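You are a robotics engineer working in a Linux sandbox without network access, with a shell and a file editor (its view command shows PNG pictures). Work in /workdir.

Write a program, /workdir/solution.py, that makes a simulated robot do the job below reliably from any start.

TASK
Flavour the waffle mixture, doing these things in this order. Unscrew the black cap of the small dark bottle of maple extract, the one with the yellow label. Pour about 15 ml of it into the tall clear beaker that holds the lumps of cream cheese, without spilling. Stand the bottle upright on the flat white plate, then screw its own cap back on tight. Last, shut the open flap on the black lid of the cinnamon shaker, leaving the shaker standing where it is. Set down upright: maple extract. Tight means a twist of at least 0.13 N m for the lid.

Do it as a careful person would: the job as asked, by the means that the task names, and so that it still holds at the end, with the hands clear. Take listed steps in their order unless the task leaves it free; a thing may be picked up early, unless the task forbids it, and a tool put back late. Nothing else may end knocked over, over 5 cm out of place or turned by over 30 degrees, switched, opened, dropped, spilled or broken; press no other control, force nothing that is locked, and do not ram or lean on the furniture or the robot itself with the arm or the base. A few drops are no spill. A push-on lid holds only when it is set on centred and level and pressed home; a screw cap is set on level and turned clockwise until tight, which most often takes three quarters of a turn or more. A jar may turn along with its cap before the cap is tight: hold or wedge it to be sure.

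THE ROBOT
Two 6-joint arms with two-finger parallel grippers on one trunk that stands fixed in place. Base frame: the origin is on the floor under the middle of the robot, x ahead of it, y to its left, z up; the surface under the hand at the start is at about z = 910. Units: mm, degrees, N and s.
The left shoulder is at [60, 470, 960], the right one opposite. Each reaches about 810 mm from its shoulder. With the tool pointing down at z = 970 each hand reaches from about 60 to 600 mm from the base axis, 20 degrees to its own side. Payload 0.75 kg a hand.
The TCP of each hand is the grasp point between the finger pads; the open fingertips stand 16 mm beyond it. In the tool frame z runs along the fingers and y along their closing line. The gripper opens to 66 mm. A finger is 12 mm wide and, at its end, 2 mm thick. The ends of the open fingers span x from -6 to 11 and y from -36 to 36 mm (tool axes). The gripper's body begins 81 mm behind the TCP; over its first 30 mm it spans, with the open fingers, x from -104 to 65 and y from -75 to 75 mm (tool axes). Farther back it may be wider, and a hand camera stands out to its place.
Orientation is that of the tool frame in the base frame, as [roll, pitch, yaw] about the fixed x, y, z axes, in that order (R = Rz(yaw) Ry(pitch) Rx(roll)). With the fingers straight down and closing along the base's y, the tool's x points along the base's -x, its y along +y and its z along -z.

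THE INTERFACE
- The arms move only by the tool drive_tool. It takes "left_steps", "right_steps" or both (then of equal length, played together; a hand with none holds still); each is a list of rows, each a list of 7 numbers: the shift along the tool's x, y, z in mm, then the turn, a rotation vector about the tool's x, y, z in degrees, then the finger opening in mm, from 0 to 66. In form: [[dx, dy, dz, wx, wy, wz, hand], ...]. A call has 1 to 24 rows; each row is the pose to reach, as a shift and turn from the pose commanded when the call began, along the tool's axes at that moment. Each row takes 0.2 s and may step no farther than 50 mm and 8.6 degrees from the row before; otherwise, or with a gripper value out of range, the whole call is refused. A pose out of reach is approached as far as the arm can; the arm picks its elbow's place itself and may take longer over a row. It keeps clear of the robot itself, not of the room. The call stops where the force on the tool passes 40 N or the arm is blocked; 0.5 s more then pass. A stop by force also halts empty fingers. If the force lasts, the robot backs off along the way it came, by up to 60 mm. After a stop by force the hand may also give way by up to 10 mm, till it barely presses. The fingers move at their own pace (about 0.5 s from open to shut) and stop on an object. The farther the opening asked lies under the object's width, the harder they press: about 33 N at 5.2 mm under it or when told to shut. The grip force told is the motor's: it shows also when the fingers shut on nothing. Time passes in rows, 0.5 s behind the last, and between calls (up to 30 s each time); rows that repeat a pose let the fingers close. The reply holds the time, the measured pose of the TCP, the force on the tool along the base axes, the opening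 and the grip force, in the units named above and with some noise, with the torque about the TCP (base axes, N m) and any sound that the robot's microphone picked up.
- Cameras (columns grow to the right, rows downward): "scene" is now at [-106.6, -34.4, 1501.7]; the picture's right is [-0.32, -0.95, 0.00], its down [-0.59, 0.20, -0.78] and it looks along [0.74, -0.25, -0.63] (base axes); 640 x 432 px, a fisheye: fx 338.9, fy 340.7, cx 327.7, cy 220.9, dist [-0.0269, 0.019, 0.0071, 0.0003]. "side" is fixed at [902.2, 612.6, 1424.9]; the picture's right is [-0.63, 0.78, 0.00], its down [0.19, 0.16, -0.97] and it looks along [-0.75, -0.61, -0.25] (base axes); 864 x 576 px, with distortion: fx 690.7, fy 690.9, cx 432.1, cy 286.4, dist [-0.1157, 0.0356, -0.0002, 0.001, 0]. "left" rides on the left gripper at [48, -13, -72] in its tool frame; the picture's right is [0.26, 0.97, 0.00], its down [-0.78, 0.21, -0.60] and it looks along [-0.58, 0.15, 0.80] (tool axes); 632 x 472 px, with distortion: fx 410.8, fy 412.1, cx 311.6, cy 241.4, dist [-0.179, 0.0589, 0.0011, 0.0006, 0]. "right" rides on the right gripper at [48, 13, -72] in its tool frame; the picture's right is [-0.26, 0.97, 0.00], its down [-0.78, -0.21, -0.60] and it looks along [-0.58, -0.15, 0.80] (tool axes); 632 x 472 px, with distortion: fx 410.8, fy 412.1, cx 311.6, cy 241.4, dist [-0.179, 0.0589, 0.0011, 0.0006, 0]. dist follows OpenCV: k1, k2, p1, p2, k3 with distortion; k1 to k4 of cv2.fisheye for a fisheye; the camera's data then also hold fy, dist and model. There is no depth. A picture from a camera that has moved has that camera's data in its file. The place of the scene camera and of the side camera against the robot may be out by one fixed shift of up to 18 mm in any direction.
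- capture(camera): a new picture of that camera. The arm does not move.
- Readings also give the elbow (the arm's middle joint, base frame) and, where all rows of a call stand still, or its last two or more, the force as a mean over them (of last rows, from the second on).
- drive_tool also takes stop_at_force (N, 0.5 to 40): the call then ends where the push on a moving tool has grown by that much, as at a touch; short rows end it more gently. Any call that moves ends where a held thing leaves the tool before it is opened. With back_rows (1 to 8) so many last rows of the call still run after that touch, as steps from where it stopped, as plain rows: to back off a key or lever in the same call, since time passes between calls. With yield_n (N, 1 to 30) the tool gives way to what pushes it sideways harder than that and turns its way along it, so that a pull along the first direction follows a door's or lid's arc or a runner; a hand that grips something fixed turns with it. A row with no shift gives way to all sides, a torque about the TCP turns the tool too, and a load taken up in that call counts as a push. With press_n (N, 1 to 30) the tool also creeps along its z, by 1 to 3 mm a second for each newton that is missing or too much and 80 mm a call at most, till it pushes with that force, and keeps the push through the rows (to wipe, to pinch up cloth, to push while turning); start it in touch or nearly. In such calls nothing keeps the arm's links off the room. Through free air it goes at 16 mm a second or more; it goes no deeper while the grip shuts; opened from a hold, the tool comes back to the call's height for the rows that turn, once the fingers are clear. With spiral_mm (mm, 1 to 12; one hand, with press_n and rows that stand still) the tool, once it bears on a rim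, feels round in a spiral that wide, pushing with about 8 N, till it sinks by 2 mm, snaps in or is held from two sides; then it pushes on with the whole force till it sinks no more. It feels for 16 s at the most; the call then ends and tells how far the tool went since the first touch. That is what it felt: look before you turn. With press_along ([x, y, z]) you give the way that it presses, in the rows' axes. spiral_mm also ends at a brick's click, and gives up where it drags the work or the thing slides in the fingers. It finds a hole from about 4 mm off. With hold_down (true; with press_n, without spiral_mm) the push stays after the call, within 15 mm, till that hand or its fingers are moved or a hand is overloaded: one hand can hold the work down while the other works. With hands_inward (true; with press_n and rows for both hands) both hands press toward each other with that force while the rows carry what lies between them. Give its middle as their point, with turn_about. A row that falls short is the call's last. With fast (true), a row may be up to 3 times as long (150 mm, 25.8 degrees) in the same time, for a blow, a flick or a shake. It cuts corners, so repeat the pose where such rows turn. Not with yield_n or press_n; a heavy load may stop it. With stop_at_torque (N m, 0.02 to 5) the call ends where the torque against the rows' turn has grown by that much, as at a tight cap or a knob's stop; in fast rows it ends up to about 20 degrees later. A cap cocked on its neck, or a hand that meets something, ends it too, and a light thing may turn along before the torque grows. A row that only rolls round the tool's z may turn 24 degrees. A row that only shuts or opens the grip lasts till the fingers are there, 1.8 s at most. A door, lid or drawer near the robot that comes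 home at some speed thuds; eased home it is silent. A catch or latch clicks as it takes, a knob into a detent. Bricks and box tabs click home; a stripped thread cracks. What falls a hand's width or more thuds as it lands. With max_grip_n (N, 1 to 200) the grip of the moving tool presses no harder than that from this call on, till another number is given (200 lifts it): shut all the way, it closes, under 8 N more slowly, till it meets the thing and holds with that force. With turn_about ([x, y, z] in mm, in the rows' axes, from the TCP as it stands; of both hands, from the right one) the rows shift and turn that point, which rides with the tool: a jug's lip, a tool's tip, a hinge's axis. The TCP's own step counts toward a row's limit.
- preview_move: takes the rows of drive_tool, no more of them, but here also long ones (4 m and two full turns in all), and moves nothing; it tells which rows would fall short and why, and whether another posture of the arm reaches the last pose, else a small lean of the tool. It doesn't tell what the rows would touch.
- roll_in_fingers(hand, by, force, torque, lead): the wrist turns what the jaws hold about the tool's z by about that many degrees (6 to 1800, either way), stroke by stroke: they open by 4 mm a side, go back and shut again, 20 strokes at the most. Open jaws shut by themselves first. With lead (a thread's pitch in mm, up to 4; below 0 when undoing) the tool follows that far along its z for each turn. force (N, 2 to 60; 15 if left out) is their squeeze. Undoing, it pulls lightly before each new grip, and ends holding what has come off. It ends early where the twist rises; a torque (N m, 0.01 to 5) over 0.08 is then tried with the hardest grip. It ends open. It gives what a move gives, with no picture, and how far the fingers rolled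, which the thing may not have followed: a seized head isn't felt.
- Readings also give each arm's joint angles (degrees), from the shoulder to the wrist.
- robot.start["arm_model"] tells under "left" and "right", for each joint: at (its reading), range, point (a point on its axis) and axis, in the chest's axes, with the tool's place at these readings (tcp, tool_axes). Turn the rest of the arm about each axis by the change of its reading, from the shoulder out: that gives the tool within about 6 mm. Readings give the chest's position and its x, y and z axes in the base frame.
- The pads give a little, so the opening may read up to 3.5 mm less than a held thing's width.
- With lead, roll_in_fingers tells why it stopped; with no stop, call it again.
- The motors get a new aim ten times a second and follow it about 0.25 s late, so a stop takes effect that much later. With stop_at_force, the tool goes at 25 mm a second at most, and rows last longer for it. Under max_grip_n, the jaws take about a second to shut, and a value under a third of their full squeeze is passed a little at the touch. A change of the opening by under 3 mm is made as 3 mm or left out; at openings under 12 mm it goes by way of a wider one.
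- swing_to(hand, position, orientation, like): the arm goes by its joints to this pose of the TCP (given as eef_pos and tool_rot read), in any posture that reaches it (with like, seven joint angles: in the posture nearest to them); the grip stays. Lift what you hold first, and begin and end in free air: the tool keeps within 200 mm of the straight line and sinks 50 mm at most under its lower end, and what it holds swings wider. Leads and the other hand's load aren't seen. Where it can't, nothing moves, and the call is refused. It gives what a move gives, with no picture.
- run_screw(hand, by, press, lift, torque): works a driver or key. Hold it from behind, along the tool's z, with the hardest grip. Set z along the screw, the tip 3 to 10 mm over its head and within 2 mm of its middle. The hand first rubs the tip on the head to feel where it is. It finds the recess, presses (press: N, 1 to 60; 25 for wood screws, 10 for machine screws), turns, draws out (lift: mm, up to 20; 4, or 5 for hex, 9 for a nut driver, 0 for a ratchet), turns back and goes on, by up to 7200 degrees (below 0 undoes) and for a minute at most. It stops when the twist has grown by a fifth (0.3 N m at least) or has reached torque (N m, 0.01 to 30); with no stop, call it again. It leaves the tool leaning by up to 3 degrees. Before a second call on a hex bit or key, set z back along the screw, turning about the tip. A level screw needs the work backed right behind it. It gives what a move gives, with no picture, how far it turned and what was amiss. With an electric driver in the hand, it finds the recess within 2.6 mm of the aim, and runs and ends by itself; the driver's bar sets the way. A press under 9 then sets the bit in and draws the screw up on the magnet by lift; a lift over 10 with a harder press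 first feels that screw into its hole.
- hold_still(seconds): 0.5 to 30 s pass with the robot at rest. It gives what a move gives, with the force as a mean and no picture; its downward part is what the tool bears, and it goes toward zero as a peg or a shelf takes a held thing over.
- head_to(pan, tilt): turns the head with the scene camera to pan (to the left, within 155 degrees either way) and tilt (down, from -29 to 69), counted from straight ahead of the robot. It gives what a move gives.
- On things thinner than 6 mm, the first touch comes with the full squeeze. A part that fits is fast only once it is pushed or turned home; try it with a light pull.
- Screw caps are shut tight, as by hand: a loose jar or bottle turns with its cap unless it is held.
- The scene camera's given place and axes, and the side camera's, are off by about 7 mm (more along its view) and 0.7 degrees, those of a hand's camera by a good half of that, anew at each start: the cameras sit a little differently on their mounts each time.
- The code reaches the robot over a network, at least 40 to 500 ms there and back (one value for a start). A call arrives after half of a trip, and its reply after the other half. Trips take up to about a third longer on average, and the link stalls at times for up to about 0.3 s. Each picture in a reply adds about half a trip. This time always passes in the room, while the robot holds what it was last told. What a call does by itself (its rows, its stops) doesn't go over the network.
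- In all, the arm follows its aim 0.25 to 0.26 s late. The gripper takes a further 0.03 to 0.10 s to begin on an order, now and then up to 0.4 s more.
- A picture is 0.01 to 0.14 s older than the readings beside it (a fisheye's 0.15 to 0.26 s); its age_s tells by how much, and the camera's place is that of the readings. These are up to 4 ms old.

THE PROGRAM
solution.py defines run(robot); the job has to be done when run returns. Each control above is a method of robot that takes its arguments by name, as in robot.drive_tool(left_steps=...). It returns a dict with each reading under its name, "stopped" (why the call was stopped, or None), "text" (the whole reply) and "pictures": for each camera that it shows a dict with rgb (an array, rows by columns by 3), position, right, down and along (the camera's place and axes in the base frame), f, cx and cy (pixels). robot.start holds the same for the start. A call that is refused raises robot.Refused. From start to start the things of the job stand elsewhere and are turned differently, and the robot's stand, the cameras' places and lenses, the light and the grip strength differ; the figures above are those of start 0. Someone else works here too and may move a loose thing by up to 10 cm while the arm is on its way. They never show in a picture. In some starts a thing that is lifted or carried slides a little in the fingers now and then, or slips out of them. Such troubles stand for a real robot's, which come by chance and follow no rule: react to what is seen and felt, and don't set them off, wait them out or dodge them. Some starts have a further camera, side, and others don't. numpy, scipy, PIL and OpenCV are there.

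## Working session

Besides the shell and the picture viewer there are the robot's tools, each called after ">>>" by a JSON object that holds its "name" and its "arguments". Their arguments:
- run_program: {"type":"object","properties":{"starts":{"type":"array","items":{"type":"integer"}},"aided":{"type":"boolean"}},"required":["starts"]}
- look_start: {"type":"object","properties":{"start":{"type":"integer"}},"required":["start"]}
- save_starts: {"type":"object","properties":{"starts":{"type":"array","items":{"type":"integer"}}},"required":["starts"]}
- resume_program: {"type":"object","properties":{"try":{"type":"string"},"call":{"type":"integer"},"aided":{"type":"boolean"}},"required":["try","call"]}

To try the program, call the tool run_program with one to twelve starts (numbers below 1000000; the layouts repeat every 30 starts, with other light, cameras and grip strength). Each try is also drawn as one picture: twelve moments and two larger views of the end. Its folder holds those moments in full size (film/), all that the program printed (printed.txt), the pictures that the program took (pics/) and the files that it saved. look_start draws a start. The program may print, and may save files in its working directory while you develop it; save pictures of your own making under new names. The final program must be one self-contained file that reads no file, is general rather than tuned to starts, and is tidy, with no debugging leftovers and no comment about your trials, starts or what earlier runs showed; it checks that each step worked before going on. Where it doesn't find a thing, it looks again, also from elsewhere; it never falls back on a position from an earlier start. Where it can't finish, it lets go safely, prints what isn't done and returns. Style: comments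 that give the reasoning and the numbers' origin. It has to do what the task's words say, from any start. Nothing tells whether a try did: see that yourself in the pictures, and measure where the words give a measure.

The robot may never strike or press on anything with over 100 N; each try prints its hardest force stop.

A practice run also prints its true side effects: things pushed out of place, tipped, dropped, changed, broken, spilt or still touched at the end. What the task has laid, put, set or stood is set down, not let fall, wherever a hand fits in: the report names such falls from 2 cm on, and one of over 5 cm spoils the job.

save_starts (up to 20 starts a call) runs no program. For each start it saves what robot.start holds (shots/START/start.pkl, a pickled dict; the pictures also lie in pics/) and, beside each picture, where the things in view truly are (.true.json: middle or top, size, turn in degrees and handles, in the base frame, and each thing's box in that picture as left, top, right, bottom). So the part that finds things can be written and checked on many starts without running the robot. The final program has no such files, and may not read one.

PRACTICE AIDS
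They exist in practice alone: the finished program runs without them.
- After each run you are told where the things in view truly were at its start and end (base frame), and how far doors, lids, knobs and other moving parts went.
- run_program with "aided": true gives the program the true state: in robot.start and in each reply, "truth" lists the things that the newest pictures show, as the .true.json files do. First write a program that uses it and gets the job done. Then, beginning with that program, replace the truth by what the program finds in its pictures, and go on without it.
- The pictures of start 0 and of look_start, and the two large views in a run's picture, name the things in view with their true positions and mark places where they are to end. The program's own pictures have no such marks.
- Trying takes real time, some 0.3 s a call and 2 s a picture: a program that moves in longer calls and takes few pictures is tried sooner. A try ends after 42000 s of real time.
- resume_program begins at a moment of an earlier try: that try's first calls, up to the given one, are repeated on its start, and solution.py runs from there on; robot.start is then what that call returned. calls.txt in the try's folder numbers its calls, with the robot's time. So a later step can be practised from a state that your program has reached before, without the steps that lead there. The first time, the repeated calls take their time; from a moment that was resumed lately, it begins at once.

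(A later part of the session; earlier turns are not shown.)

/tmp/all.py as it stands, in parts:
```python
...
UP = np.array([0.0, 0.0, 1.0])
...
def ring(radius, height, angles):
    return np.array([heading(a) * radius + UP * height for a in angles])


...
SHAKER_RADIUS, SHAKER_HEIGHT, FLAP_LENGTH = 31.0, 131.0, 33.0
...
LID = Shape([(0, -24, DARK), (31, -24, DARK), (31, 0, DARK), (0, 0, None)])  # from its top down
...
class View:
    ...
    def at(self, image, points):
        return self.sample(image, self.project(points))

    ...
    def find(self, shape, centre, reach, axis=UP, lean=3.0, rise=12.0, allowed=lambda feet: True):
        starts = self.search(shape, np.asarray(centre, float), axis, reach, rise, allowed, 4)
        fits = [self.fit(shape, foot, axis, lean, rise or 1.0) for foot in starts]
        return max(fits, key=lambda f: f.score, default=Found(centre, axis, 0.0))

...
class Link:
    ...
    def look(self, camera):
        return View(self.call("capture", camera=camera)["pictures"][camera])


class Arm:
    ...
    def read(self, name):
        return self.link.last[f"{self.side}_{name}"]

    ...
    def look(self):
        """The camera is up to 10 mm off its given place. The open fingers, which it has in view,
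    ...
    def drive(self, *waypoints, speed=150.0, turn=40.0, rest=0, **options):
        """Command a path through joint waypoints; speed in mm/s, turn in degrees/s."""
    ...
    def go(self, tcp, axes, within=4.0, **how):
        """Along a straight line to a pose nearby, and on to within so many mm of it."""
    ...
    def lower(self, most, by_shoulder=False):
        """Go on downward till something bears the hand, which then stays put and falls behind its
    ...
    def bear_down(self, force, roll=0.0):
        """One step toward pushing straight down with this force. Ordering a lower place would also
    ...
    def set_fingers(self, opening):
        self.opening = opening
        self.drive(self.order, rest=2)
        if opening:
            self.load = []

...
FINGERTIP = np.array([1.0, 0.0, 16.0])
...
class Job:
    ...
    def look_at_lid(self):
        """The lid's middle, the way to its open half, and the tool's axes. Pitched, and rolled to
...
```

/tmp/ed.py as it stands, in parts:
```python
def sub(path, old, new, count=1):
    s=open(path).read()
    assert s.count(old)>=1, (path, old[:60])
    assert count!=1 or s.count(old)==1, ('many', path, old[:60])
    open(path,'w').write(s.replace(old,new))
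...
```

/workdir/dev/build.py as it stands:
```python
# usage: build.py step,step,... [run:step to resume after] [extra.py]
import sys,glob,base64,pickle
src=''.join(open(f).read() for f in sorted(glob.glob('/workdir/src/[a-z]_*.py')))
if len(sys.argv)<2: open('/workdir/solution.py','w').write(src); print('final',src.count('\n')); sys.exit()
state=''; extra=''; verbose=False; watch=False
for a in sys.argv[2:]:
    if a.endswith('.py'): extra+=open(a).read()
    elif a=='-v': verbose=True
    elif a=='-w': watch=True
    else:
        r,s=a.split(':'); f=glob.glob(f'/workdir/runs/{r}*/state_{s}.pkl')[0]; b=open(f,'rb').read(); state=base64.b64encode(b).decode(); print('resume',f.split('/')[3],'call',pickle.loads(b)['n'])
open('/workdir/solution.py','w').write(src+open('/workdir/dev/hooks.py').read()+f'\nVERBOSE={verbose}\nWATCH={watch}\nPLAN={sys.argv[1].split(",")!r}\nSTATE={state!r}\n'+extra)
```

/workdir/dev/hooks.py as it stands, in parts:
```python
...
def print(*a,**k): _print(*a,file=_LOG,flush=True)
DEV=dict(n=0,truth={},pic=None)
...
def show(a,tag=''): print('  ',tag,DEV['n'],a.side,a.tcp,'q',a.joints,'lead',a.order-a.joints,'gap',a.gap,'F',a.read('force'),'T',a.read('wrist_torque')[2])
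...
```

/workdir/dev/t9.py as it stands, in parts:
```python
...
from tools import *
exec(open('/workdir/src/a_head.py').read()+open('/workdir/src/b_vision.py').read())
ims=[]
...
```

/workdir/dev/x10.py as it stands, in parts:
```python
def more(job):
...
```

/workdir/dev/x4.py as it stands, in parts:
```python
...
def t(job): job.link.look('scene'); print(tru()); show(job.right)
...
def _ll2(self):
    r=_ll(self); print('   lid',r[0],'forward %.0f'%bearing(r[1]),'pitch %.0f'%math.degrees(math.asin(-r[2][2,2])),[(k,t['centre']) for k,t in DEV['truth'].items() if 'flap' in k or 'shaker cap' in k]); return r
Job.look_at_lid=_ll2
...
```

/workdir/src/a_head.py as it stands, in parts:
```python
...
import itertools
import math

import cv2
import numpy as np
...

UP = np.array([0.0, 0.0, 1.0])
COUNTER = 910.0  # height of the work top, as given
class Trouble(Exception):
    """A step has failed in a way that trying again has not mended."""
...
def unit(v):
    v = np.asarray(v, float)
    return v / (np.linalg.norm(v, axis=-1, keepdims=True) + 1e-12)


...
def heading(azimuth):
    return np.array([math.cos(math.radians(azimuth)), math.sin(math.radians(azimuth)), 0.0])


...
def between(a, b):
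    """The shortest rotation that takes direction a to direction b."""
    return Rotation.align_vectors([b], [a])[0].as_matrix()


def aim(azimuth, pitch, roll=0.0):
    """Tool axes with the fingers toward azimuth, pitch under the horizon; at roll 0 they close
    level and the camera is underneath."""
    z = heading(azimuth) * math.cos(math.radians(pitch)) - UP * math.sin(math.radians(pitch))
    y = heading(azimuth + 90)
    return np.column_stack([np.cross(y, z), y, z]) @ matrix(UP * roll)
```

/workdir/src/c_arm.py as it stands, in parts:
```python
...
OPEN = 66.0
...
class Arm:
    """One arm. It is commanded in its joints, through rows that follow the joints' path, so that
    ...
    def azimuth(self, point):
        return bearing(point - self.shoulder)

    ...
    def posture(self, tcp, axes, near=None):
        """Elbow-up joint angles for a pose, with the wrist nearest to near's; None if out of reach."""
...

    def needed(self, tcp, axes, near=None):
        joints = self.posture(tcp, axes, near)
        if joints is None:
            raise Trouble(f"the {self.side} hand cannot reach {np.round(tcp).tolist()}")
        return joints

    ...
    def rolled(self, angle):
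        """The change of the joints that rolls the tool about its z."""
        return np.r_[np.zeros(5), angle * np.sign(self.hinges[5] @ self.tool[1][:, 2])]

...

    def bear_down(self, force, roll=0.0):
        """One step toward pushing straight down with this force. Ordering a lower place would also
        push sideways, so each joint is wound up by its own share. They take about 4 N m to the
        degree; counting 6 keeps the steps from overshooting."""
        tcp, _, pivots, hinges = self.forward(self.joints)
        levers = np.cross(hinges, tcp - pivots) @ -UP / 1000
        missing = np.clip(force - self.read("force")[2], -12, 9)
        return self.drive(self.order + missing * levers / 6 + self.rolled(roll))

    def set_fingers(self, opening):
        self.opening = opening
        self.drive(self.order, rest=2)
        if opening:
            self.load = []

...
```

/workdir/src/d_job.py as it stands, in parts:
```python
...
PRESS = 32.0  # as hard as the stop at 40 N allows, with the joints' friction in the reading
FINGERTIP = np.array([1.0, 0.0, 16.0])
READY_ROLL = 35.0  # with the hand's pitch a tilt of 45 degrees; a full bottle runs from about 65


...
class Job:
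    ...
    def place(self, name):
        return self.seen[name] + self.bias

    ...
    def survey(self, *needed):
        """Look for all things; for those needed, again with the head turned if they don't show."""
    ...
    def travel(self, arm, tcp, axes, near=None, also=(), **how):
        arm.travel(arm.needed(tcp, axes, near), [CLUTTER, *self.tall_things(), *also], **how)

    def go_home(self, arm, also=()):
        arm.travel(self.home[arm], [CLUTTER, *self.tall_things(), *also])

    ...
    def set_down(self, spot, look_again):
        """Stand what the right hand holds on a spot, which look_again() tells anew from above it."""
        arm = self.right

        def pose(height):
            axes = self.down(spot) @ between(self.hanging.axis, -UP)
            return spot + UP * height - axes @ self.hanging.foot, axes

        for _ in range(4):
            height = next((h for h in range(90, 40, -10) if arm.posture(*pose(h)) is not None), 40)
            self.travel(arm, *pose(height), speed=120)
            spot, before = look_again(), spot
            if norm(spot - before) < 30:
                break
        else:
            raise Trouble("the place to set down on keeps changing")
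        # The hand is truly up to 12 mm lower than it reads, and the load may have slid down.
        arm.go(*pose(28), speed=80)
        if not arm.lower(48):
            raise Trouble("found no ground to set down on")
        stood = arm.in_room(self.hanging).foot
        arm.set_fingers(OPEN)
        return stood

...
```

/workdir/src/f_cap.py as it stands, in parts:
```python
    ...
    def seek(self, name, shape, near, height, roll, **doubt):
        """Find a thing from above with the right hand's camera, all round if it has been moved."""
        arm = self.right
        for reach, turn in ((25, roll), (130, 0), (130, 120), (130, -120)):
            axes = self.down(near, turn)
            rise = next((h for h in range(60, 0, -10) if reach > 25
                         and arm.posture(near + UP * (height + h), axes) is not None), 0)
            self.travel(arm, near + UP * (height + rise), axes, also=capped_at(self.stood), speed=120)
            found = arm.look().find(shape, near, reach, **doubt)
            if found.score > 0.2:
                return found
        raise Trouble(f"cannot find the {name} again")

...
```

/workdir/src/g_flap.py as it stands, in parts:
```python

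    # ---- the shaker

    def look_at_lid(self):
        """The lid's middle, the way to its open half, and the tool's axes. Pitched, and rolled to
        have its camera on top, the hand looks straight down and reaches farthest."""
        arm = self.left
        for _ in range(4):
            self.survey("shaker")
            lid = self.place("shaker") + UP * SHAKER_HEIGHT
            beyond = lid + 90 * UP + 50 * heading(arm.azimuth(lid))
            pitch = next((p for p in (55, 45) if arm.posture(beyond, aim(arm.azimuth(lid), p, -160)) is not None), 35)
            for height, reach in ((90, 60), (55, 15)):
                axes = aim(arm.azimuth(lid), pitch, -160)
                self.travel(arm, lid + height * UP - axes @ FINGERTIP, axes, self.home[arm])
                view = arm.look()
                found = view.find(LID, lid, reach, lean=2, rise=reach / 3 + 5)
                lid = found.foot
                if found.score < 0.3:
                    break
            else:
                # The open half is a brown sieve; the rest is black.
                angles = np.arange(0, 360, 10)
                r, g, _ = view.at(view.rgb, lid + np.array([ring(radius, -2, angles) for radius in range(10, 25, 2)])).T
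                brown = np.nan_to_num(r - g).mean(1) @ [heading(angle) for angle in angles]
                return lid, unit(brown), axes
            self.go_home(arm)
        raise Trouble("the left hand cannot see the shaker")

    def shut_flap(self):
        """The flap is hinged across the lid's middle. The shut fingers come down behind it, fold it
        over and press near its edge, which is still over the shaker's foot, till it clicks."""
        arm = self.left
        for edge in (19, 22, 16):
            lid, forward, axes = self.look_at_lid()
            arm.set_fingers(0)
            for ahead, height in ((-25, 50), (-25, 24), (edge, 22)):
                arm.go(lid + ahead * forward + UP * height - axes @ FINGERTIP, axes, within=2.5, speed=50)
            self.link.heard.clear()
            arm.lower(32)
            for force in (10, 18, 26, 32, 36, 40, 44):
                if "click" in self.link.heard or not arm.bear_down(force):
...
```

```bash
cd /workdir; sed -n '/== cap_bottle/,$p' runs/061_start105/log.txt | cut -c1-230; sed -n '/== cap_bottle/,$p' runs/061_start121/log.txt | cut -c1-230
```

```text
== cap_bottle call 374 t 485.6 real 244 maple  [459.0, -371.0, 962.0] y142.0 t0 | lid [459.0, -371.0, 1002.0] y-152.0 t0 | rel 66
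   find (377, 'left') LID 0.97 [ 484.1   79.8 1037.5] d [ 5.1  7.2 -3.5] lean [-0.8 -0.1]
   find (379, 'left') LID 0.94 [ 481.    77.2 1037.3] d [-3.1 -2.5 -0.2] lean [-1.  -0.2]
   lid [ 481.    77.2 1037.3] forward -173 pitch 45 [('cinnamon shaker flap', [479.0, 80.0, 1055.0]), ('cinnamon shaker cap', [480.0, 80.0, 1029.0])]
   fingers 0 380 left [ 479.7   91.9 1097.2] q [ 42.   13.   76.8  -0.   45.9 159.9] lead [-0.  -2.2 -0.1 -0.3 -0.3  0.4] gap 0.0 F [6.1, -7.9, -2.4] T -0.01
   lower 392 True [ 453.2   83.  1069.7] by [ -2.5   1.6 -12.4] 
   bear 393 10 F [7.9, -7.7, 7.9] T 0.02 [ 450.4   84.6 1057.3] q6 164 lean [ 30.2 -27.9] 
   bear 394 18 F [3.3, -1.8, 8.7] T -0.01 [ 450.2   84.9 1056.9] q6 164 lean [ 30.2 -27.9] 
   bear 395 26 F [10.4, -8.9, 22.9] T 0.04 [ 449.3   85.  1056.7] q6 164 lean [ 30.1 -28. ] 
   bear 396 32 F [10.4, -7.5, 28.8] T 0.02 [ 449.5   85.4 1056.5] q6 164 lean [ 30.2 -27.9] 
   STOP 397 stopped in row 1 (left hand): the force on the tool passed its limit at 40 N (the readings are from after the stop); the commanded pose is now the measured one
   bear 397 36 F [-1.7, 1.1, 0.8] T 0.03 [ 449.2   85.1 1058. ] q6 164 lean [ 30.2 -28.2] 
   fingers 66 399 left [ 453.3   84.4 1117.9] q [ 45.    9.3  78.8  -2.1  45.8 163.1] lead [-0.1  0.5 -0.7 -0.1 -0.   0.2] gap 66.0 F [-7.7, 6.9, -4.1] T 0.03
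   find (402, 'left') LID 0.79 [ 483.3   81.1 1039.5] d [ 6.4  7.  -1.5] lean [-0.6 -0.2]
   find (404, 'left') LID 0.84 [ 480.4   78.9 1039.1] d [-2.9 -2.2 -0.3] lean [-0.5 -0.7]
   lid [ 480.4   78.9 1039.1] forward -171 pitch 45 [('cinnamon shaker flap', [465.0, 80.0, 1042.0]), ('cinnamon shaker cap', [479.0, 81.0, 1029.0])]
   fingers 0 405 left [ 473.8   90.7 1114.7] q [ 42.4  11.2  76.9   0.4  45.5 159.5] lead [-0.2 -1.4 -0.   0.2  0.1 -0.2] gap 0.0 F [16.1, -15.0, 8.0] T -0.01
   lower 417 True [ 450.1   84.5 1072.2] by [ -2.7   1.7 -14.3] 
   bear 418 10 F [12.3, -10.4, 10.8] T 0.06 [ 447.4   86.1 1057.7] q6 166 lean [ 30.5 -27.7] 
   bear 419 18 F [7.5, -7.7, 10.8] T -0.05 [ 446.9   86.3 1057.5] q6 166 lean [ 30.4 -27.6] 
   bear 420 26 F [9.7, -8.7, 20.0] T 0.01 [ 447.   87. 1057.] q6 166 lean [ 30.5 -27.6] 
   bear 421 32 F [7.6, -9.0, 23.4] T -0.01 [ 446.5   87.2 1056.7] q6 166 lean [ 30.4 -27.6] 
   STOP 422 stopped in row 1 (left hand): the force on the tool passed its limit at 40 N (the readings are from after the stop); the commanded pose is now the measured one
   bear 422 36 F [-1.3, 0.2, -0.3] T 0.04 [ 446.3   87.1 1058.3] q6 166 lean [ 30.6 -27.9] 
   fingers 66 424 left [ 450.3   84.4 1110.2] q [ 45.4   9.4  79.6  -2.9  46.1 164.1] lead [-0.1  0.5 -0.4  0.1 -0.3 -0.2] gap 66.0 F [-11.2, 9.1, -4.8] T 0.05
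   find (427, 'left') LID 0.79 [ 483.2   81.  1039.2] d [ 5.5  6.6 -1.8] lean [-0.6 -0.3]
   find (429, 'left') LID 0.81 [ 480.1   78.5 1038.6] d [-3.1 -2.5 -0.6] lean [-0.4 -0.7]
   lid [ 480.1   78.5 1038.6] forward -172 pitch 45 [('cinnamon shaker flap', [465.0, 80.0, 1042.0]), ('cinnamon shaker cap', [479.0, 81.0, 1029.0])]
   fingers 0 430 left [ 474.9   90.6 1104.1] q [ 42.3  12.   77.3   0.3  45.6 159.9] lead [-0.1 -1.5  0.1 -0.2 -0.1 -0. ] gap 0.0 F [9.9, -10.6, 0.9] T 0.05
   lower 444 True [ 455.4   85.1 1073.2] by [ -3.1   1.9 -16.1] 
   bear 445 10 F [4.0, -2.6, 4.4] T -0.05 [ 452.    87.7 1057.2] q6 164 lean [ 30.4 -27.7] 
   bear 446 18 F [5.7, -5.0, 10.5] T 0.0 [ 452.    87.6 1056.9] q6 164 lean [ 30.4 -27.8] 
   bear 447 26 F [8.3, -9.1, 21.0] T 0.04 [ 451.1   87.9 1056.6] q6 164 lean [ 30.2 -27.7] 
   bear 448 32 F [7.6, -5.2, 24.9] T 0.03 [ 451.    87.9 1056.4] q6 164 lean [ 30.3 -27.7] 
   STOP 449 stopped in row 1 (left hand): the force on the tool passed its limit at 40 N (the readings are from after the stop); the commanded pose is now the measured one
   bear 449 36 F [-1.1, 0.0, 0.3] T 0.02 [ 451.1   88.2 1058. ] q6 165 lean [ 30.4 -27.8] 
   fingers 66 451 left [ 454.7   83.8 1107.9] q [ 44.8   9.9  79.6  -1.9  45.2 162.7] lead [-0.1  0.7 -0.9 -0.2  0.5  0.2] gap 66.0 F [-10.4, 9.9, -5.2] T -0.01
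FAIL shut_flap [('shut_flap', 1609)] <run_path>.Trouble: the flap does not click shut
    451 left [ 454.7   83.8 1107.9] q [ 44.8   9.9  79.6  -1.9  45.2 162.7] lead [-0.1  0.7 -0.9 -0.2  0.5  0.2] gap 66.0 F [-10.4, 9.9, -5.2] T -0.01
    451 right [ 294.3 -470.1 1161.2] q [ -0.  -20.5  91.2   0.  109.3  -0.1] lead [-0.  -1.  -0.3  0.1 -0.   0.4] gap 66.0 F [0.0, 0.5, -1.6] T -0.01
== cap_bottle call 312 t 523.3 real 236 maple  [445.0, -390.0, 962.0] y155.0 t0 | lid [445.0, -390.0, 1002.0] y-136.0 t0 | rel 69
   find (315, 'left') LID 0.94 [ 478.2   85.5 1033. ] d [-0.3 15.8 -8. ] lean [-0.5  0. ]
   find (317, 'left') LID 0.93 [ 481.7   84.8 1034.7] d [ 3.4 -0.7  1.7] lean [-0.8 -0.1]
   lid [ 481.7   84.8 1034.7] forward 171 pitch 45 [('cinnamon shaker flap', [479.0, 80.0, 1055.0]), ('cinnamon shaker cap', [480.0, 80.0, 1029.0])]
   fingers 0 318 left [ 472.8   95.  1093.1] q [ 42.2  11.3  80.2   0.3  43.7 160.1] lead [-0.1 -2.3 -0.2 -0.1 -0.1 -0. ] gap 0.0 F [11.3, -11.4, 1.7] T 0.01
   lower 333 True [ 453.6   96.4 1069.6] by [ -3.7   2.2 -18.4] 
   bear 334 10 F [3.1, -3.9, 5.4] T -0.01 [ 449.6   98.8 1051.2] q6 163 lean [ 30.4 -27.9] 
   bear 335 18 F [-0.6, -0.1, 10.0] T -0.01 [ 449.    98.7 1051.2] q6 163 lean [ 30.3 -27.8] 
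   bear 336 26 F [7.7, -10.1, 22.9] T 0.0 [ 448.9   98.8 1051.1] q6 163 lean [ 30.2 -27.8] 
   bear 337 32 F [8.9, -8.5, 29.3] T 0.02 [ 448.7   98.4 1050.8] q6 162 lean [ 30.2 -28. ] 
   STOP 338 stopped in row 1 (left hand): the force on the tool passed its limit at 40 N (the readings are from after the stop); the commanded pose is now the measured one
   bear 338 36 F [-0.5, 1.6, 0.4] T -0.02 [ 449.    98.8 1052.5] q6 162 lean [ 30.4 -28.2] 
   fingers 66 340 left [ 453.9   96.6 1115. ] q [ 43.8   7.7  81.3  -1.4  45.1 161.9] lead [-0.2  0.3 -0.2  0.2 -0.3 -0.4] gap 65.6 F [-11.4, 11.4, -9.5] T -0.03
   find (343, 'left') LID 0.84 [ 478.1   84.5 1034.4] d [-0.6 14.7 -6.6] lean [-0.4  0. ]
   find (345, 'left') LID 0.77 [ 481.3   84.4 1035.6] d [ 3.2 -0.1  1.2] lean [-0.5 -0.1]
   lid [ 481.3   84.4 1035.6] forward 160 pitch 45 [('cinnamon shaker flap', [466.0, 80.0, 1043.0]), ('cinnamon shaker cap', [481.0, 80.0, 1029.0])]
   fingers 0 346 left [ 468.7   93.3 1107.4] q [ 42.5  10.2  79.5   0.5  44.2 159.6] lead [-0.1 -1.6  0.1 -0.3 -0.2  0. ] gap 0.0 F [6.0, -7.4, -1.8] T 0.02
   lower 361 True [ 452.7  100.1 1070.3] by [ -3.9   1.4 -19.3] 
   bear 362 10 F [11.8, -10.4, 12.1] T -0.02 [ 448.6  101.7 1050.9] q6 162 lean [ 30.5 -28.1] 
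   bear 363 18 F [10.6, -10.6, 15.5] T -0.03 [ 448.2  102.3 1050.9] q6 162 lean [ 30.5 -28.1] 
   bear 364 26 F [3.2, -3.7, 16.6] T 0.0 [ 447.5  102.9 1050.6] q6 162 lean [ 30.5 -28. ] 
   bear 365 32 F [10.2, -10.8, 29.2] T 0.04 [ 447.3  102.3 1050.3] q6 162 lean [ 30.4 -28.2] 
   bear 366 36 F [5.4, -7.0, 30.5] T 0.01 [ 447.6  102.8 1050.2] q6 162 lean [ 30.5 -28.1] 
   STOP 367 stopped in row 1 (left hand): the force on the tool passed its limit at 40 N (the readings are from after the stop); the commanded pose is now the measured one
   bear 367 40 F [0.1, -0.3, 0.8] T 0.01 [ 446.7  102.2 1051.9] q6 162 lean [ 30.6 -28.4] 
   fingers 66 369 left [ 453.2  100.1 1106.6] q [ 43.5   7.5  82.9  -1.1  44.4 161.6] lead [-0.1  0.5 -0.4  0.1  0.1 -0.2] gap 65.9 F [-8.3, 8.2, -3.7] T 0.03
   find (372, 'left') LID 0.84 [ 481.9   83.7 1033.8] d [ 0.3 14.6 -7.2] lean [-0.4 -0.1]
   find (374, 'left') LID 0.86 [ 485.    83.  1034.8] d [ 3.1 -0.7  1. ] lean [-0.2 -0. ]
   lid [ 485.    83.  1034.8] forward 169 pitch 45 [('cinnamon shaker flap', [470.0, 79.0, 1042.0]), ('cinnamon shaker cap', [484.0, 79.0, 1029.0])]
   fingers 0 375 left [ 472.8   91.3 1099.3] q [ 42.4  11.5  78.8   0.6  44.4 159.7] lead [-0.1 -1.7  0.6  0.  -0.4 -0.1] gap 0.0 F [11.9, -12.9, 3.9] T 0.04
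   lower 389 True [ 460.4   94.8 1068.2] by [ -3.1   1.7 -16.9] 
   bear 390 10 F [8.0, -6.0, 7.1] T -0.02 [ 457.1   96.8 1051.4] q6 163 lean [ 30.8 -27.8] 
   bear 391 18 F [6.1, -5.6, 11.3] T 0.02 [ 456.8   96.9 1051.1] q6 163 lean [ 30.8 -27.7] 
   bear 392 26 F [11.5, -10.2, 23.0] T 0.01 [ 456.8   97.6 1050.9] q6 163 lean [ 30.9 -27.7] 
   bear 393 32 F [9.8, -10.5, 28.5] T -0.01 [ 455.7   97.1 1050.6] q6 163 lean [ 30.7 -27.8] 
    > 394 heard: click
   bear 394 36 F [10.0, -12.4, 35.4] T 0.0 [ 454.9   97.5 1049.2] q6 162 lean [ 30.5 -27.9] 
   fingers 66 396 left [ 463.8   93.7 1097.2] q [ 43.3  10.4  80.2  -1.2  45.2 161.4] lead [-0.  -0.6 -0.2  0.4 -0.2 -0.1] gap 65.9 F [-0.2, 0.7, -2.3] T 0.0
== shut_flap call 397 t 648.2 real 167 maple  [445.0, -390.0, 962.0] y155.0 t0 | lid [445.0, -390.0, 1002.0] y-136.0 t0 | rel 69
```

```bash
cd /workdir; for f in $(grep -l "left the tool" runs/0[3-6]*/log.txt); do echo "## $f"; grep -B3 -A3 "STOP.*left the tool" $f | grep -E "fingers 0|STOP|lying|thud|slid|stood|==" | cut -c1-135; done 2>/dev/null | head -90
```

```text
## runs/036_start2/log.txt
== hand_to_left call 67 t 112.0 real 50 maple  [98.0, -34.0, 1034.0] y161.0 t1 | lid [98.0, -35.0, 1074.0] y161.0 t1 | rel 0
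   STOP 77 stopped in row 1 (right hand): the held thing left the tool; the commanded pose is now the measured one
## runs/036_start3/log.txt
== hand_to_left call 69 t 129.2 real 45 maple  [103.0, -38.0, 1036.0] y-58.0 t0 | lid [103.0, -38.0, 1076.0] y-58.0 t0 | rel 0
   STOP 81 stopped in row 3 (right hand): the held thing left the tool; the commanded pose is now the measured one
## runs/037_start2/log.txt
   fingers 0 64 left [  89.6  -36.2 1014.4] q [ 88.2   9.9 128.9   5.4 -47.6  -7. ] lead [ 0.2 -1.7  0.   0.1  0.1  0.2] gap 37.5 F [0.
== hand_to_left call 64 t 111.5 real 43 maple  [100.0, -35.0, 1034.0] y161.0 t0 | lid [100.0, -35.0, 1074.0] y161.0 t0 | rel 0
   STOP 72 stopped in row 1 (right hand): the held thing left the tool; the commanded pose is now the measured one
## runs/037_start6/log.txt
   fingers 0 30 left [ 128.2  -36.2 1020.3] q [ 81.    9.6 127.9  -4.6 -46.3   4.6] lead [ 0.  -1.7  0.1  0.  -0.3 -0. ] gap 35.8 F [3.
== hand_to_left call 30 t 64.2 real 54 maple  [119.0, -37.0, 1036.0] y-138.0 t1 | lid [119.0, -38.0, 1076.0] y-138.0 t1 | rel 0
   STOP 39 stopped in row 1 (right hand): the held thing left the tool; the commanded pose is now the measured one
## runs/043_start16/log.txt
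   fingers 0 16 right [438.9 -47.7 993.3] q [47.8 23.6 74.6  0.9 53.3 -0.6] lead [-0.1 -0.3  0.   0.2 -0.2  0.1] gap 21.8 F [-5.9, -6.0
   STOP 19 stopped in row 10 (right hand): the held thing left the tool; the commanded pose is now the measured one
## runs/044_start16/log.txt
   STOP 95 stopped in row 3 (right hand): the held thing left the tool; the commanded pose is now the measured one
## runs/045_start16/log.txt
   fingers 0 153 right [ 433.8 -477.6  945.9] q [ -1.4  -1.8 115.9   0.6  51.4  -0.7] lead [-0.2 -1.6  0.5 -0.1 -0.3  0. ] gap 38.1 F [
   STOP 157 stopped in row 6 (right hand): the held thing left the tool; the commanded pose is now the measured one
== deep call 158 t 160.5 real 271 maple  [442.0, -489.0, 955.0] y-132.0 t0 | lid [442.0, -489.0, 995.0] y-132.0 t0 | rel 0
## runs/045_start46/log.txt
   fingers 0 160 right [ 437.2 -491.   946.8] q [ -3.7  -1.7 115.8   1.1  50.6  -0.6] lead [-0.2  0.2  0.5 -0.1 -0.2 -0.1] gap 38.1 F [
   STOP 164 stopped in row 6 (right hand): the held thing left the tool; the commanded pose is now the measured one
== deep call 165 t 196.6 real 314 maple  [444.0, -503.0, 955.0] y-137.0 t0 | lid [444.0, -503.0, 995.0] y-137.0 t0 | rel 0
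## runs/046_start8/log.txt
   fingers 0 16 right [368.5  11.  951.6] q [ 65.3  25.5  84.  -35.5  43.1  59.1] lead [-0.1 -0.1 -0.6  0.8 -0.3 -0.3] gap 38.5 F [-6.6
   STOP 19 stopped in row 6 (right hand): the held thing left the tool; the commanded pose is now the measured one
## runs/048_start39/log.txt
   fingers 0 46 right [ 393.6 -653.8  953. ] q [-28.8   7.8 100.9  -0.   72.1   0.3] lead [-0.1  0.   0.5 -0.2 -0.4 -0.3] gap 38.2 F [2
   load slid -4.1 [-0.6  0.6 38.5] [  1.9   0.1 -57.3] maple  [402.0, -647.0, 1046.0] y48.0 t1 | rel 0
   STOP 50 stopped in row 8 (right hand): the held thing left the tool; the commanded pose is now the measured one
## runs/052_start65/log.txt
   fingers 0 13 right [ 339.2 -123.2  951.3] q [51.1 19.6 84.3  0.1 76.9 45.1] lead [-0.1 -0.3  0.1  0.5 -0.  -0.1] gap 38.3 F [-2.3, -
   STOP 15 stopped in row 5 (right hand): the held thing left the tool; the commanded pose is now the measured one
   lying (19, 'scene') 0.40 [ 372.1 -135.7  918.2] d [ 32.2 -15.7 -11.8] az -14 up -0 cpu 12 maple  [345.0, -128.0, 955.0] y-43.0 t0 | 
## runs/055_start74/log.txt
   fingers 0 58 right [ 411.1 -148.9  955.4] q [42.4 24.8 75.2  0.2 79.9  0.3] lead [ 0.2 -1.7 -0.1  0.5  0.1  0. ] gap 38.6 F [16.0, 1
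   STOP 60 stopped in row 4 (right hand): the held thing left the tool; the commanded pose is now the measured one
## runs/059_start101/log.txt
   fingers 0 15 right [556.  -40.6 950.8] q [40.8 39.  60.5  0.5 41.7 -0.1] lead [-0.2 -0.3 -0.1  0.4 -0.5 -0.1] gap 38.6 F [-16.6, -13
   STOP 18 stopped in row 6 (right hand): the held thing left the tool; the commanded pose is now the measured one
   lying (21, 'scene') 0.71 [613.1 -57.5 919.6] d [ 82.3   2.7 -10.4] az -11 up 0 cpu 9 maple  [610.0, -68.0, 930.0] y81.0 t90 | lid [6
## runs/059_start79/log.txt
   fingers 0 16 right [420.9  96.5 952.9] q [57.7 42.4 54.3 -0.8 43.6  0.3] lead [-0.2 -0.6  0.3  1.3 -0.6 -0.7] gap 38.5 F [0.2, 0.0, 
   load slid -1.3 [22.8 -0.2 38.1] [-35.2  -0.2 -45.2] maple  [406.0, 72.0, 1038.0] y-38.0 t1 | rel 0
   STOP 21 stopped in row 6 (right hand): the held thing left the tool; the commanded pose is now the measured one
    > 21 heard: thud
   lying (24, 'scene') 0.49 [469.9  11.9 934.4] d [-9.9 54.5  4.4] az 2 up 4 cpu 11 maple  [454.0, 6.0, 955.0] y-57.0 t0 | lid [454.0, 
## runs/059_start91/log.txt
   fingers 0 59 right [ 549.7 -164.1  952.7] q [ 23.2  39.2  55.8  27.2  75.1 -73.8] lead [-0.1 -2.7  1.1  0.6 -0.6 -0.4] gap 38.4 F [2
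   STOP 61 stopped in row 7 (right hand): the held thing left the tool; the commanded pose is now the measured one
   lying (65, 'scene') 0.35 [798.7  64.  929.5] d [277.3 245.2  -0.5] az 135 up 1 cpu 7 maple  [528.0, -160.0, 955.0] y68.0 t0 | lid [5
## runs/060_start72/log.txt
   lying (31, 'right') 0.74 [ 447.  -192.1  927.1] d [ 6.8 -9.8 -2.9] az -163 up 0 cpu 2 maple  [459.0, -184.0, 930.0] y-74.0 t90 | lid
   lying (34, 'right') 0.72 [ 445.8 -188.6  926.6] d [-1.2  3.6 -0.5] az -163 up 1 cpu 1 maple  [459.0, -184.0, 930.0] y-74.0 t90 | lid
   fingers 0 38 right [ 458.4 -185.   933.8] q [36.7 19.  90.  -3.4 55.9 22.1] lead [-0.   0.1  0.   0.6 -0.2  0. ] gap 38.4 F [-0.7, -
   STOP 39 stopped in row 7 (right hand): the held thing left the tool; the commanded pose is now the measured one
   lying (43, 'scene') 0.79 [ 480.5 -170.6  924.2] d [42.  27.4 -5.8] az -159 up -8 cpu 10 maple  [453.0, -174.0, 930.0] y-76.0 t90 | l
   lying (45, 'right') 0.75 [ 440.7 -183.   927. ] d [  7.6 -10.5  -3. ] az -165 up -0 cpu 2 maple  [453.0, -174.0, 930.0] y-76.0 t90 |
## runs/061_start105/log.txt
   fingers 0 48 right [ 430.8 -556.1  954.1] q [-13.1   7.3 101.3   0.   71.6  -0.2] lead [ 0.4  0.2  0.3 -0.3 -0.2  0.3] gap 38.1 F [2
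   STOP 50 stopped in row 6 (right hand): the held thing left the tool; the commanded pose is now the measured one
   lying (54, 'scene') 0.74 [ 393.8 -515.3  912.7] d [-38.2  39.4 -17.3] az 160 up -3 cpu 7 maple  [374.0, -527.0, 930.0] y65.0 t90 | l
   lying (56, 'right') 0.54 [ 372.8 -528.7  927.8] d [ 2.   1.8 -2.2] az 152 up 1 cpu 2 maple  [374.0, -527.0, 930.0] y65.0 t90 | lid [
## runs/061_start98/log.txt
   fingers 0 20 right [368.1   6.6 949.7] q [ 65.2  25.5  83.8 -34.7  44.8  59.2] lead [-0.2 -0.2 -0.3  0.6 -0.7 -0.3] gap 38.4 F [-5.4
   STOP 24 stopped in row 6 (right hand): the held thing left the tool; the commanded pose is now the measured one
    > 25 heard: thud
   lying (27, 'scene') 0.25 [545.8 142.1 918. ] d [196.4 158.9 -12. ] az 13 up -4 cpu 13 maple  [128.0, 195.0, 65.0] y-131.0 t90 | lid 
```

```bash
cd /workdir; python3 - <<'EOF'
import glob,re
seen={}
for f in sorted(glob.glob('runs/0[3-6]*/log.txt')):
    L=open(f).read().split('\n')
    i=[k for k,l in enumerate(L) if l.startswith('   lid [')]
    if not i: continue
    out=[]
    for k in range(i[0],len(L)):
        l=L[k]
        if l.startswith('   lid ['):
            m=re.match(r'\s+lid \[(.*?)\] forward (-?\d+) pitch (\d+)',l); lid=[float(x) for x in m[1].split()]; out.append('| p%s f%s'%(m[3],m[2])); last=None
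        m=re.match(r'\s+bear \d+ (\d+) F \[(.*?)\] T \S+ \[(.*?)\] q6 \S+ lean \[(.*?)\]',l)
        if m:
            F=[float(x) for x in m[2].split(',')]; p=[float(x) for x in m[3].split()]; ln=[float(x)/57.3 for x in m[4].split()]
            if 'click' in L[k-1] or 'STOP' in L[k-1]:
                out.append('%s@%s prev%.0f now%.0f off(%.0f,%.0f)'%('click' if 'click' in L[k-1] else 'STOP',m[1],last or 0,F[2],p[0]+16*ln[0]-lid[0],p[1]+16*ln[1]-lid[1]))
            last=F[2]
        if 'lower' in l and 'click' in L[k-1]: out.append('click@lower')
    s=int(f.split('start')[1].split('/')[0]); seen.setdefault(s,[]).append(f[5:8]+' '+' '.join(out))
for s in sorted(seen,key=lambda s:(s%30,s)): print(s%30,s,seen[s][-1][:150])
EOF
```

```text
Traceback (most recent call last):
  File "<stdin>", line 11, in <module>
TypeError: 'NoneType' object is not subscriptable
```

```bash
cd /workdir; cat > dev/flapstat.py <<'EOF'
import glob,re,sys
seen={}
for f in sorted(glob.glob(sys.argv[1]+'/log.txt')):
    L=open(f).read().split('\n')
    i=[k for k,l in enumerate(L) if l.startswith('   lid [')]
    if not i: continue
    out=[]
    for k in range(i[0],len(L)):
        l=L[k]
        if l.startswith('   lid ['):
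            m=re.match(r'\s+lid \[(.*?)\] forward (-?\d+)',l); lid=[float(x) for x in m[1].split()]; out.append('| f%s'%(m[2])); last=None
        m=re.match(r'\s+bear \d+ (\d+) F \[(.*?)\] T \S+ \[(.*?)\] q6 \S+ lean \[(.*?)\]',l)
        if m:
            F=[float(x) for x in m[2].split(',')]; p=[float(x) for x in m[3].split()]; ln=[float(x)/57.3 for x in m[4].split()]
            if 'click' in L[k-1] or 'STOP' in L[k-1]:
                out.append('%s@%s %.0f>%.0f (%.0f,%.0f)'%('click' if 'click' in L[k-1] else 'STOP',m[1],last or 0,F[2],p[0]+16*ln[0]-lid[0],p[1]+16*ln[1]-lid[1]))
            last=F[2]
        if 'lower' in l and 'click' in L[k-1]: out.append('click@lower')
    s=int(f.split('start')[1].split('/')[0]); seen.setdefault(s,[]).append(f[5:8]+' '+' '.join(out))
for s in sorted(seen,key=lambda s:(s%30,s)): print(s%30,s,seen[s][-1][:150])
EOF
python3 dev/flapstat.py 'runs/0[3-6]*'
```

```text
0 0 043 | f178 click@26 15>19 (-24,2)
0 90 058 | f179 click@36 30>29 (-24,3)
1 1 043 | f176 click@18 8>20 (-22,3)
1 31 047 | f173 click@36 28>32 (-24,6)
1 61 058 | f176 click@36 31>29 (-23,2)
1 91 059 | f171 click@32 23>31 (-19,8)
1 121 061 | f171 STOP@36 29>0 (-24,6) | f160 STOP@40 30>1 (-26,10) | f169 click@36 28>35 (-22,7)
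2 2 043 | f-178 click@26 20>26 (-22,2)
2 32 047 | f-178 click@lower
2 62 058 | f-177 click@26 18>21 (-26,3)
2 92 061 | f180 click@36 27>0 (-23,3)
3 3 043 | f178 click@26 16>28 (-24,4)
3 33 047 | f176 click@32 21>24 (-22,6)
3 93 059 | f175 click@26 14>21 (-26,3)
4 4 030 | f-172 click@18 15>6 (-23,-4) | f-139
4 34 047 | f-173 click@32 16>27 (-25,3)
4 94 059 | f-175 click@32 20>27 (-25,1)
5 5 033 | f-174 click@18 16>17 (-22,2)
5 35 047 | f-177 click@18 10>9 (-23,1)
5 95 059 | f-177 click@32 14>26 (-25,0)
6 6 038 | f-177 click@10 0>13 (-22,-0)
6 36 047 | f-178 click@18 11>14 (-21,2)
6 96 059 | f-178 click@26 13>21 (-25,2)
7 7 042 | f-172 click@26 19>25 (-25,2)
7 37 047 | f-176 click@26 15>20 (-24,2)
7 97 059 | f-177 click@26 8>19 (-24,2)
8 8 043 | f-174 click@18 7>17 (-24,1)
8 38 047 | f-175 click@26 18>18 (-23,1)
8 68 058 | f-179 click@26 11>24 (-24,2)
9 9 032 | f-178 click@18 10>21 (-24,2)
9 39 047 | f-177 click@26 16>22 (-23,2)
9 69 058 | f-179 click@32 21>27 (-25,2)
9 99 061 | f-179 click@32 21>24 (-24,4)
10 10 039 | f-180 click@26 14>32 (-25,2)
10 70 058 | f-176 click@18 4>9 (-22,2)
10 100 061 | f-175 click@26 15>21 (-22,3)
11 11 039 | f-175 click@32 25>30 (-25,-2)
11 41 047 | f-178 click@26 17>16 (-25,1)
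12 12 042 | f-180 click@18 8>18 (-23,4)
12 72 059 | f179
12 102 061 | f-172 click@18 -1>16 (-23,-1)
13 13 043 | f-176 click@18 6>20 (-23,2)
13 103 059 | f-178 click@26 17>17 (-23,3)
14 14 043 | f173 click@18 13>16 (-25,6)
14 74 055 | f173 click@32 14>25 (-22,4)
14 104 061 | f172 click@32 20>24 (-24,7)
15 15 043 | f-178 click@26 19>33 (-18,-2)
15 75 058 | f-176 click@32 21>22 (-24,4)
15 105 061 | f-173 STOP@36 29>1 (-23,0) | f-171 STOP@36 23>-0 (-26,0) | f-172 STOP@36 25>0 (-21,2)
16 16 032 | f-176 click@18 14>18 (-27,0)
16 76 059 | f-176 click@18 8>13 (-24,2)
16 106 061 | f-177 click@18 7>14 (-26,2)
17 17 043 | f177 click@26 13>23 (-22,4)
17 47 058 | f178 click@26 17>17 (-25,5)
17 77 059 | f178 click@18 8>14 (-24,5)
17 107 061 | f-180 click@18 3>10 (-24,4)
18 18 043 | f178 click@26 16>23 (-23,4)
18 48 058 | f175 click@32 22>28 (-25,5)
18 108 061 | f-180 click@18 9>9 (-25,3)
19 19 043 | f-180 click@26 21>18 (-25,-1)
19 49 058 | f-179 click@32 16>28 (-26,1)
19 79 059 | f180 click@18 11>15 (-24,2)
19 109 061 | f-178 click@26 18>18 (-26,-1)
```

```bash
cd /workdir; cat > dev/x12.py <<'EOF'

def shove(job):
    arm=job.left; self=job
    lid, forward, axes = self.look_at_lid(); edge=19
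    arm.set_fingers(0)
    for ahead, height in ((-25, 50), (-25, 24), (edge, 22)):
        arm.go(lid + ahead * forward + UP * height - axes @ FINGERTIP, axes, within=2.5, speed=50)
    self.link.heard.clear(); arm.lower(32)
    for push in (15,25,35):
        for force in (10,18,22,22): arm.bear_down(force)
        tcp, _, pivots, hinges = arm.forward(arm.joints)
        levers = np.cross(hinges, tcp - pivots) @ -UP / 1000
        print('lead',arm.order-arm.joints,'levers',levers*1000)
        r=arm.drive(arm.order+push*levers/6,turn=110,speed=250); show(arm,'push %d'%push); print(self.link.last['text'])
        self.link.look('scene'); print([(k,t['centre'],t.get('yaw'),t.get('tilt')) for k,t in DEV['truth'].items() if 'shaker' in k])
        if 'click' in self.link.heard: break
    arm.go(lid + edge * forward + UP * 60 - axes @ FINGERTIP, axes, within=10, speed=60)
EOF
python3 dev/build.py shove 061_start105:cap_bottle dev/x4.py dev/x12.py
```

```text
resume 061_start105 call 374
```

>>> {"name": "resume_program", "arguments": {"try": "061_start105", "call": 374, "aided": true}}

```text
start 105: the program ran to its end; ended at 516 s after 25 calls; force stops 1, the hardest at 40 N; side effects: none; picture: runs/062_start105/film.png
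truly, at the start (base frame, mm): maple extract bottle middle [540.0, -167.0, 955.0], turned 131.0 degrees; mixing beaker middle [403.0, -79.0, 1005.0], turned 164.0 degrees; side plate middle [460.0, -373.0, 920.0], turned -148.0 degrees; cinnamon shaker flap middle [479.0, 80.0, 1055.0], turned to 88.0 degrees (shut 0.0, open 110.0); tongs middle [614.0, -531.0, 925.0], turned -90.0 degrees; lid middle [540.0, -167.0, 995.0], turned 131.0 degrees; blender button middle [675.0, -332.0, 969.0], slid to -0.0 (shut 0.0, open 3.0); cinnamon shaker cap middle [480.0, 80.0, 1029.0], turned -90.0 degrees; stick blender middle [675.0, -441.0, 940.0], turned -90.0 degrees
truly, at the end (base frame, mm): maple extract bottle middle [459.0, -371.0, 962.0], turned 142.0 degrees; mixing beaker middle [403.0, -79.0, 1005.0], turned 164.0 degrees; side plate middle [460.0, -373.0, 920.0], turned -148.0 degrees; cinnamon shaker flap middle [468.0, 80.0, 1041.0], turned to -0.0 degrees (shut 0.0, open 110.0); cinnamon shaker cap middle [482.0, 80.0, 1029.0], turned -90.0 degrees; cinnamon shaker middle [482.0, 80.0, 972.0], turned -90.0 degrees; cream cheese slice middle [408.0, -65.0, 971.0]; cream cheese lump middle [407.0, -80.0, 939.0]; lid middle [459.0, -371.0, 1002.0], turned -152.0 degrees; teaspoon measure middle [695.0, 37.0, 935.0], turned 166.0 degrees; cereal bowl middle [664.0, 277.0, 962.0], turned -90.0 degrees; sweetener bottle cap middle [618.0, -115.0, 917.0], turned -90.0 degrees; half teaspoon measure middle [720.0, 57.0, 933.0], turned 160.0 degrees; amber sweetener bottle middle [749.0, -6.0, 976.0], turned -90.0 degrees; tablespoon measure middle [731.0, 85.0, 938.0], turned 173.0 degrees; cutlery drawer middle [546.0, 65.0, 758.0], slid to 0.0 (shut 0.0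, open 360.0)
truly, parts that move: cinnamon shaker flap turns from 0 (shut) to 110 (open) degrees: 88 at the start, -0 to 88 on the way, -0 at the end; blender button slides from 0 (shut) to 3 (open) mm: -0 at the start, -0 to -0 on the way, -0 at the end; left gadget drawer slides from 0 (shut) to 360 (open) mm: 0 at the start, 0 to 0 on the way, 0 at the end; right gadget drawer slides from 0 (shut) to 360 (open) mm: 0 at the start, 0 to 0 on the way, 0 at the end; cutlery drawer slides from 0 (shut) to 360 (open) mm: 0 at the start, 0 to 0 on the way, 0 at the end
```

```bash
cd /workdir; cut -c1-260 runs/062_start105/log.txt | grep -vE "^(right_|chest|head)"; ls runs/062_start105 runs/062_start105/film
```

```text
   find (377, 'left') LID 0.98 [ 484.    79.7 1037.7] d [ 5.   6.9 -3.3] lean [-0.8 -0.1]
   find (379, 'left') LID 0.94 [ 481.    77.1 1037.1] d [-3.  -2.5 -0.7] lean [-1.  -0.2]
   lid [ 481.    77.1 1037.1] forward -173 pitch 45 [('cinnamon shaker flap', [479.0, 80.0, 1055.0]), ('cinnamon shaker cap', [480.0, 80.0, 1029.0])]
   fingers 0 380 left [ 479.7   92.1 1096.8] q [ 42.1  13.   76.8  -0.3  45.9 160.3] lead [-0.1 -2.3 -0.2 -0.  -0.5 -0. ] gap 0.0 F [11.1, -10.8, 2.6] T 0.0
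   lower 392 True [ 453.2   83.8 1070.5] by [ -2.9   1.5 -13.2] 
   bear 393 10 F [1.2, -0.8, 3.0] T 0.0 [ 449.8   85.1 1057.3] q6 165 lean [ 30.2 -27.8] 
   bear 394 18 F [7.7, -6.9, 14.8] T -0.02 [ 450.1   85.6 1057.1] q6 165 lean [ 30.3 -27.6] 
   bear 395 22 F [5.7, -5.5, 17.0] T 0.01 [ 449.5   85.3 1056.9] q6 165 lean [ 30.1 -27.7] 
   bear 396 22 F [5.2, -3.4, 19.7] T 0.03 [ 449.5   85.8 1056.6] q6 164 lean [ 30.1 -27.8] 
lead [ 0.   1.4  1.4 -0.   1.   0.1] levers [  0.  547.  438.6   6.3 142.4  -0. ]
   STOP 397 stopped in row 1 (left hand): the force on the tool passed its limit at 40 N (the readings are from after the stop); the commanded pose is now the measured one
    > 397 heard: click
   push 15 397 left [ 449.1   85.8 1056.5] q [ 45.3   9.4  90.2  -3.3  34.6 164.7] lead [0. 0. 0. 0. 0. 0.] gap 0.0 F [-1.1, -0.2, -0.6] T 0.0
clock: 513.8
left_eef_pos: [449.1, 85.8, 1056.5]
left_tool_rot: [-160.8, -42.4, -70.0]
left_force: [-1.1, -0.2, -0.6]
left_wrist_torque: [-0.08, -0.16, 0.0]
left_finger_gap: 0.0
left_grip_force: 0.0
left_joint angles: [45.3, 9.4, 0.0, 90.2, -3.3, 34.6, 164.7]
left_elbow: [136.0, 393.0, 1246.0]
left joints allow a turn about the tool's z of: [340.0, -10.0]
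heard: click
stops so far: 1, the hardest at 40 N
stopped in row 1 (left hand): the force on the tool passed its limit at 40 N (the readings are from after the stop); the commanded pose is now the measured one
[('cinnamon shaker flap', [468.0, 80.0, 1041.0], None, None), ('cinnamon shaker cap', [482.0, 80.0, 1029.0], -90.0, 0), ('cinnamon shaker', [482.0, 80.0, 972.0], -90.0, 0)]
== shove call 399 t 515.8 real 38 maple  [459.0, -371.0, 962.0] y142.0 t0 | lid [459.0, -371.0, 1002.0] y-152.0 t0 | rel 66
runs/062_start105:
calls.txt
film
film.png
log.pkl
log.txt
looks.pkl
pics
printed.txt
solution.py
state_shove.pkl

runs/062_start105/film:
00_0s.png
01_25s.png
02_52s.png
03_76s.png
04_105s.png
05_136s.png
06_183s.png
07_236s.png
08_299s.png
09_368s.png
10_480s.png
11_516s.png
```

```bash
cd /workdir; cat > /tmp/e3.py <<'EOF'
exec(open('/tmp/ed.py').read())
P='/workdir/src/c_arm.py'
between(P,"    def bear_down(self","    def set_fingers",'''    def push(self, more, roll=0.0):
        """Push straight down by so many newtons more. Ordering a lower place would also push
        sideways, so each joint is wound up by its own share; they take up to 6 N m to the degree."""
        tcp, _, pivots, hinges = self.forward(self.joints)
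        levers = np.cross(hinges, tcp - pivots) @ -UP / 1000
        return self.drive(self.order + more * levers / 6 + self.rolled(roll))

    def bear_down(self, force, roll=0.0):
        """One step toward a steady push with this force."""
        return self.push(np.clip(force - self.read("force")[2], -12, 9), roll)

''')
P='/workdir/src/g_flap.py'
open(P,'w').write('''
    # ---- the shaker

    def look_at_lid(self):
        """The lid's middle, a vector toward its open half, and the tool's axes. Pitched, and rolled
        to have its camera on top, the hand looks straight down and reaches farthest."""
        arm = self.left
        for _ in range(4):
            self.survey("shaker")
            lid = self.place("shaker") + UP * SHAKER_HEIGHT
            beyond = lid + 90 * UP + 50 * heading(arm.azimuth(lid))
            pitch = next((p for p in (55, 45) if arm.reaches(beyond, aim(arm.azimuth(lid), p, CAMERA_UP))), 35)
            for height, reach in ((90, 60), (55, 15)):
                axes = aim(arm.azimuth(lid), pitch, CAMERA_UP)
                self.travel(arm, lid + height * UP - axes @ FINGERTIP, axes, self.home[arm])
                view = arm.look()
                found = view.find(LID, lid, reach, lean=2, rise=reach / 3 + 5)
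                lid = found.foot
                if found.score < 0.3:
                    break
            else:
                # The open half is a brown sieve; the rest is black.
                angles = np.arange(0, 360, 10)
                top = lid + np.array([ring(radius, -2, angles) for radius in range(10, 25, 2)])
                r, g, _ = view.at(view.rgb, top).T
                return lid, np.nan_to_num(r - g).mean(1) @ [heading(angle) for angle in angles], axes
            self.go_home(arm)
        raise Trouble("the left hand cannot see the shaker")

    def press_home(self):
        """Press harder and harder till it clicks. A catch may take 40 N at the flap's very edge, and
        so 60 N farther in. A steady push ends at the arm's stop, so brief ones are added to it."""
        arm, heard = self.left, self.link.heard
        heard.clear()
        arm.lower(32)
        for brief in (12, 24, 36):
            for force in (10, 18, 26, 26):
                if "click" not in heard:
                    arm.bear_down(force)
            if "click" not in heard:
                arm.push(brief)
        return "click" in heard

    def shut_flap(self):
        """The flap is hinged across the lid's middle. The shut fingers come down behind it, fold it
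        over and press near its edge, which is still over the shaker's foot."""
        arm, open_side = self.left, np.zeros(3)
        for edge in (19, 22, 16):
            lid, brown, axes = self.look_at_lid()
            open_side += brown  # once the flap is nearly down, little of the sieve shows
            forward, tip_on_lid = unit(open_side), lid - axes @ FINGERTIP
            arm.set_fingers(0)
            for ahead, height in ((-25, 50), (-25, 24), (edge, 22)):
                arm.go(tip_on_lid + ahead * forward + UP * height, axes, within=2.5, speed=50)
            shut = self.press_home()
            arm.go(tip_on_lid + edge * forward + UP * 60, axes, within=10, speed=60)
            arm.set_fingers(OPEN)
            if shut:
                return self.go_home(arm)
        raise Trouble("the flap does not click shut")
''')
sub('/workdir/src/c_arm.py',"    def needed(self",'''    def reaches(self, tcp, axes):
        return self.posture(tcp, axes) is not None

    def needed(self''')
sub('/workdir/src/d_job.py',"if arm.posture(*pose(h)) is not None), 40)","if arm.reaches(*pose(h))), 40)")
sub('/workdir/src/f_cap.py','''            rise = next((h for h in range(60, 0, -10) if reach > 25
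                         and arm.posture(near + UP * (height + h), axes) is not None), 0)
''','''            rise = next((h for h in range(60, 0, -10) if reach > 25 and arm.reaches(near + UP * (height + h), axes)), 0)
''')
sub('/workdir/src/d_job.py',"FINGERTIP = np.array([1.0, 0.0, 16.0])\n","FINGERTIP = np.array([1.0, 0.0, 16.0])\nCAMERA_UP = -160.0  # the left wrist's roll that puts its camera on top, short of the joint's stop\n")
sub('/workdir/src/a_head.py',"import math\n","import math\nimport warnings\n")
sub('/workdir/src/a_head.py',"UP = np.array",'warnings.filterwarnings("ignore", "Gimbal lock")  # a level hand has many angles, all equally good\n\nUP = np.array')
EOF
python3 /tmp/e3.py; sed -i "s/'forward %.0f'%bearing(r\[1\])/'forward %.0f size %.2f'%(bearing(r[1]),norm(r[1]))/" dev/x4.py
cat > dev/x12.py <<'EOF'

_pu=Arm.push
def _pu2(self,more,roll=0.):
    r=_pu(self,more,roll)
    if more>9.5: show(self,'push %d'%more); print([l for l in self.link.last['text'].split('\n') if 'so far' in l])
    return r
Arm.push=_pu2
def deaf(job):
    class S(set):
        def __contains__(s,x): return False
    job.link.heard=S()
    job.shut_flap()
EOF
python3 dev/build.py deaf 061_start105:cap_bottle dev/x4.py dev/x12.py
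```

```text
resume 061_start105 call 374
```

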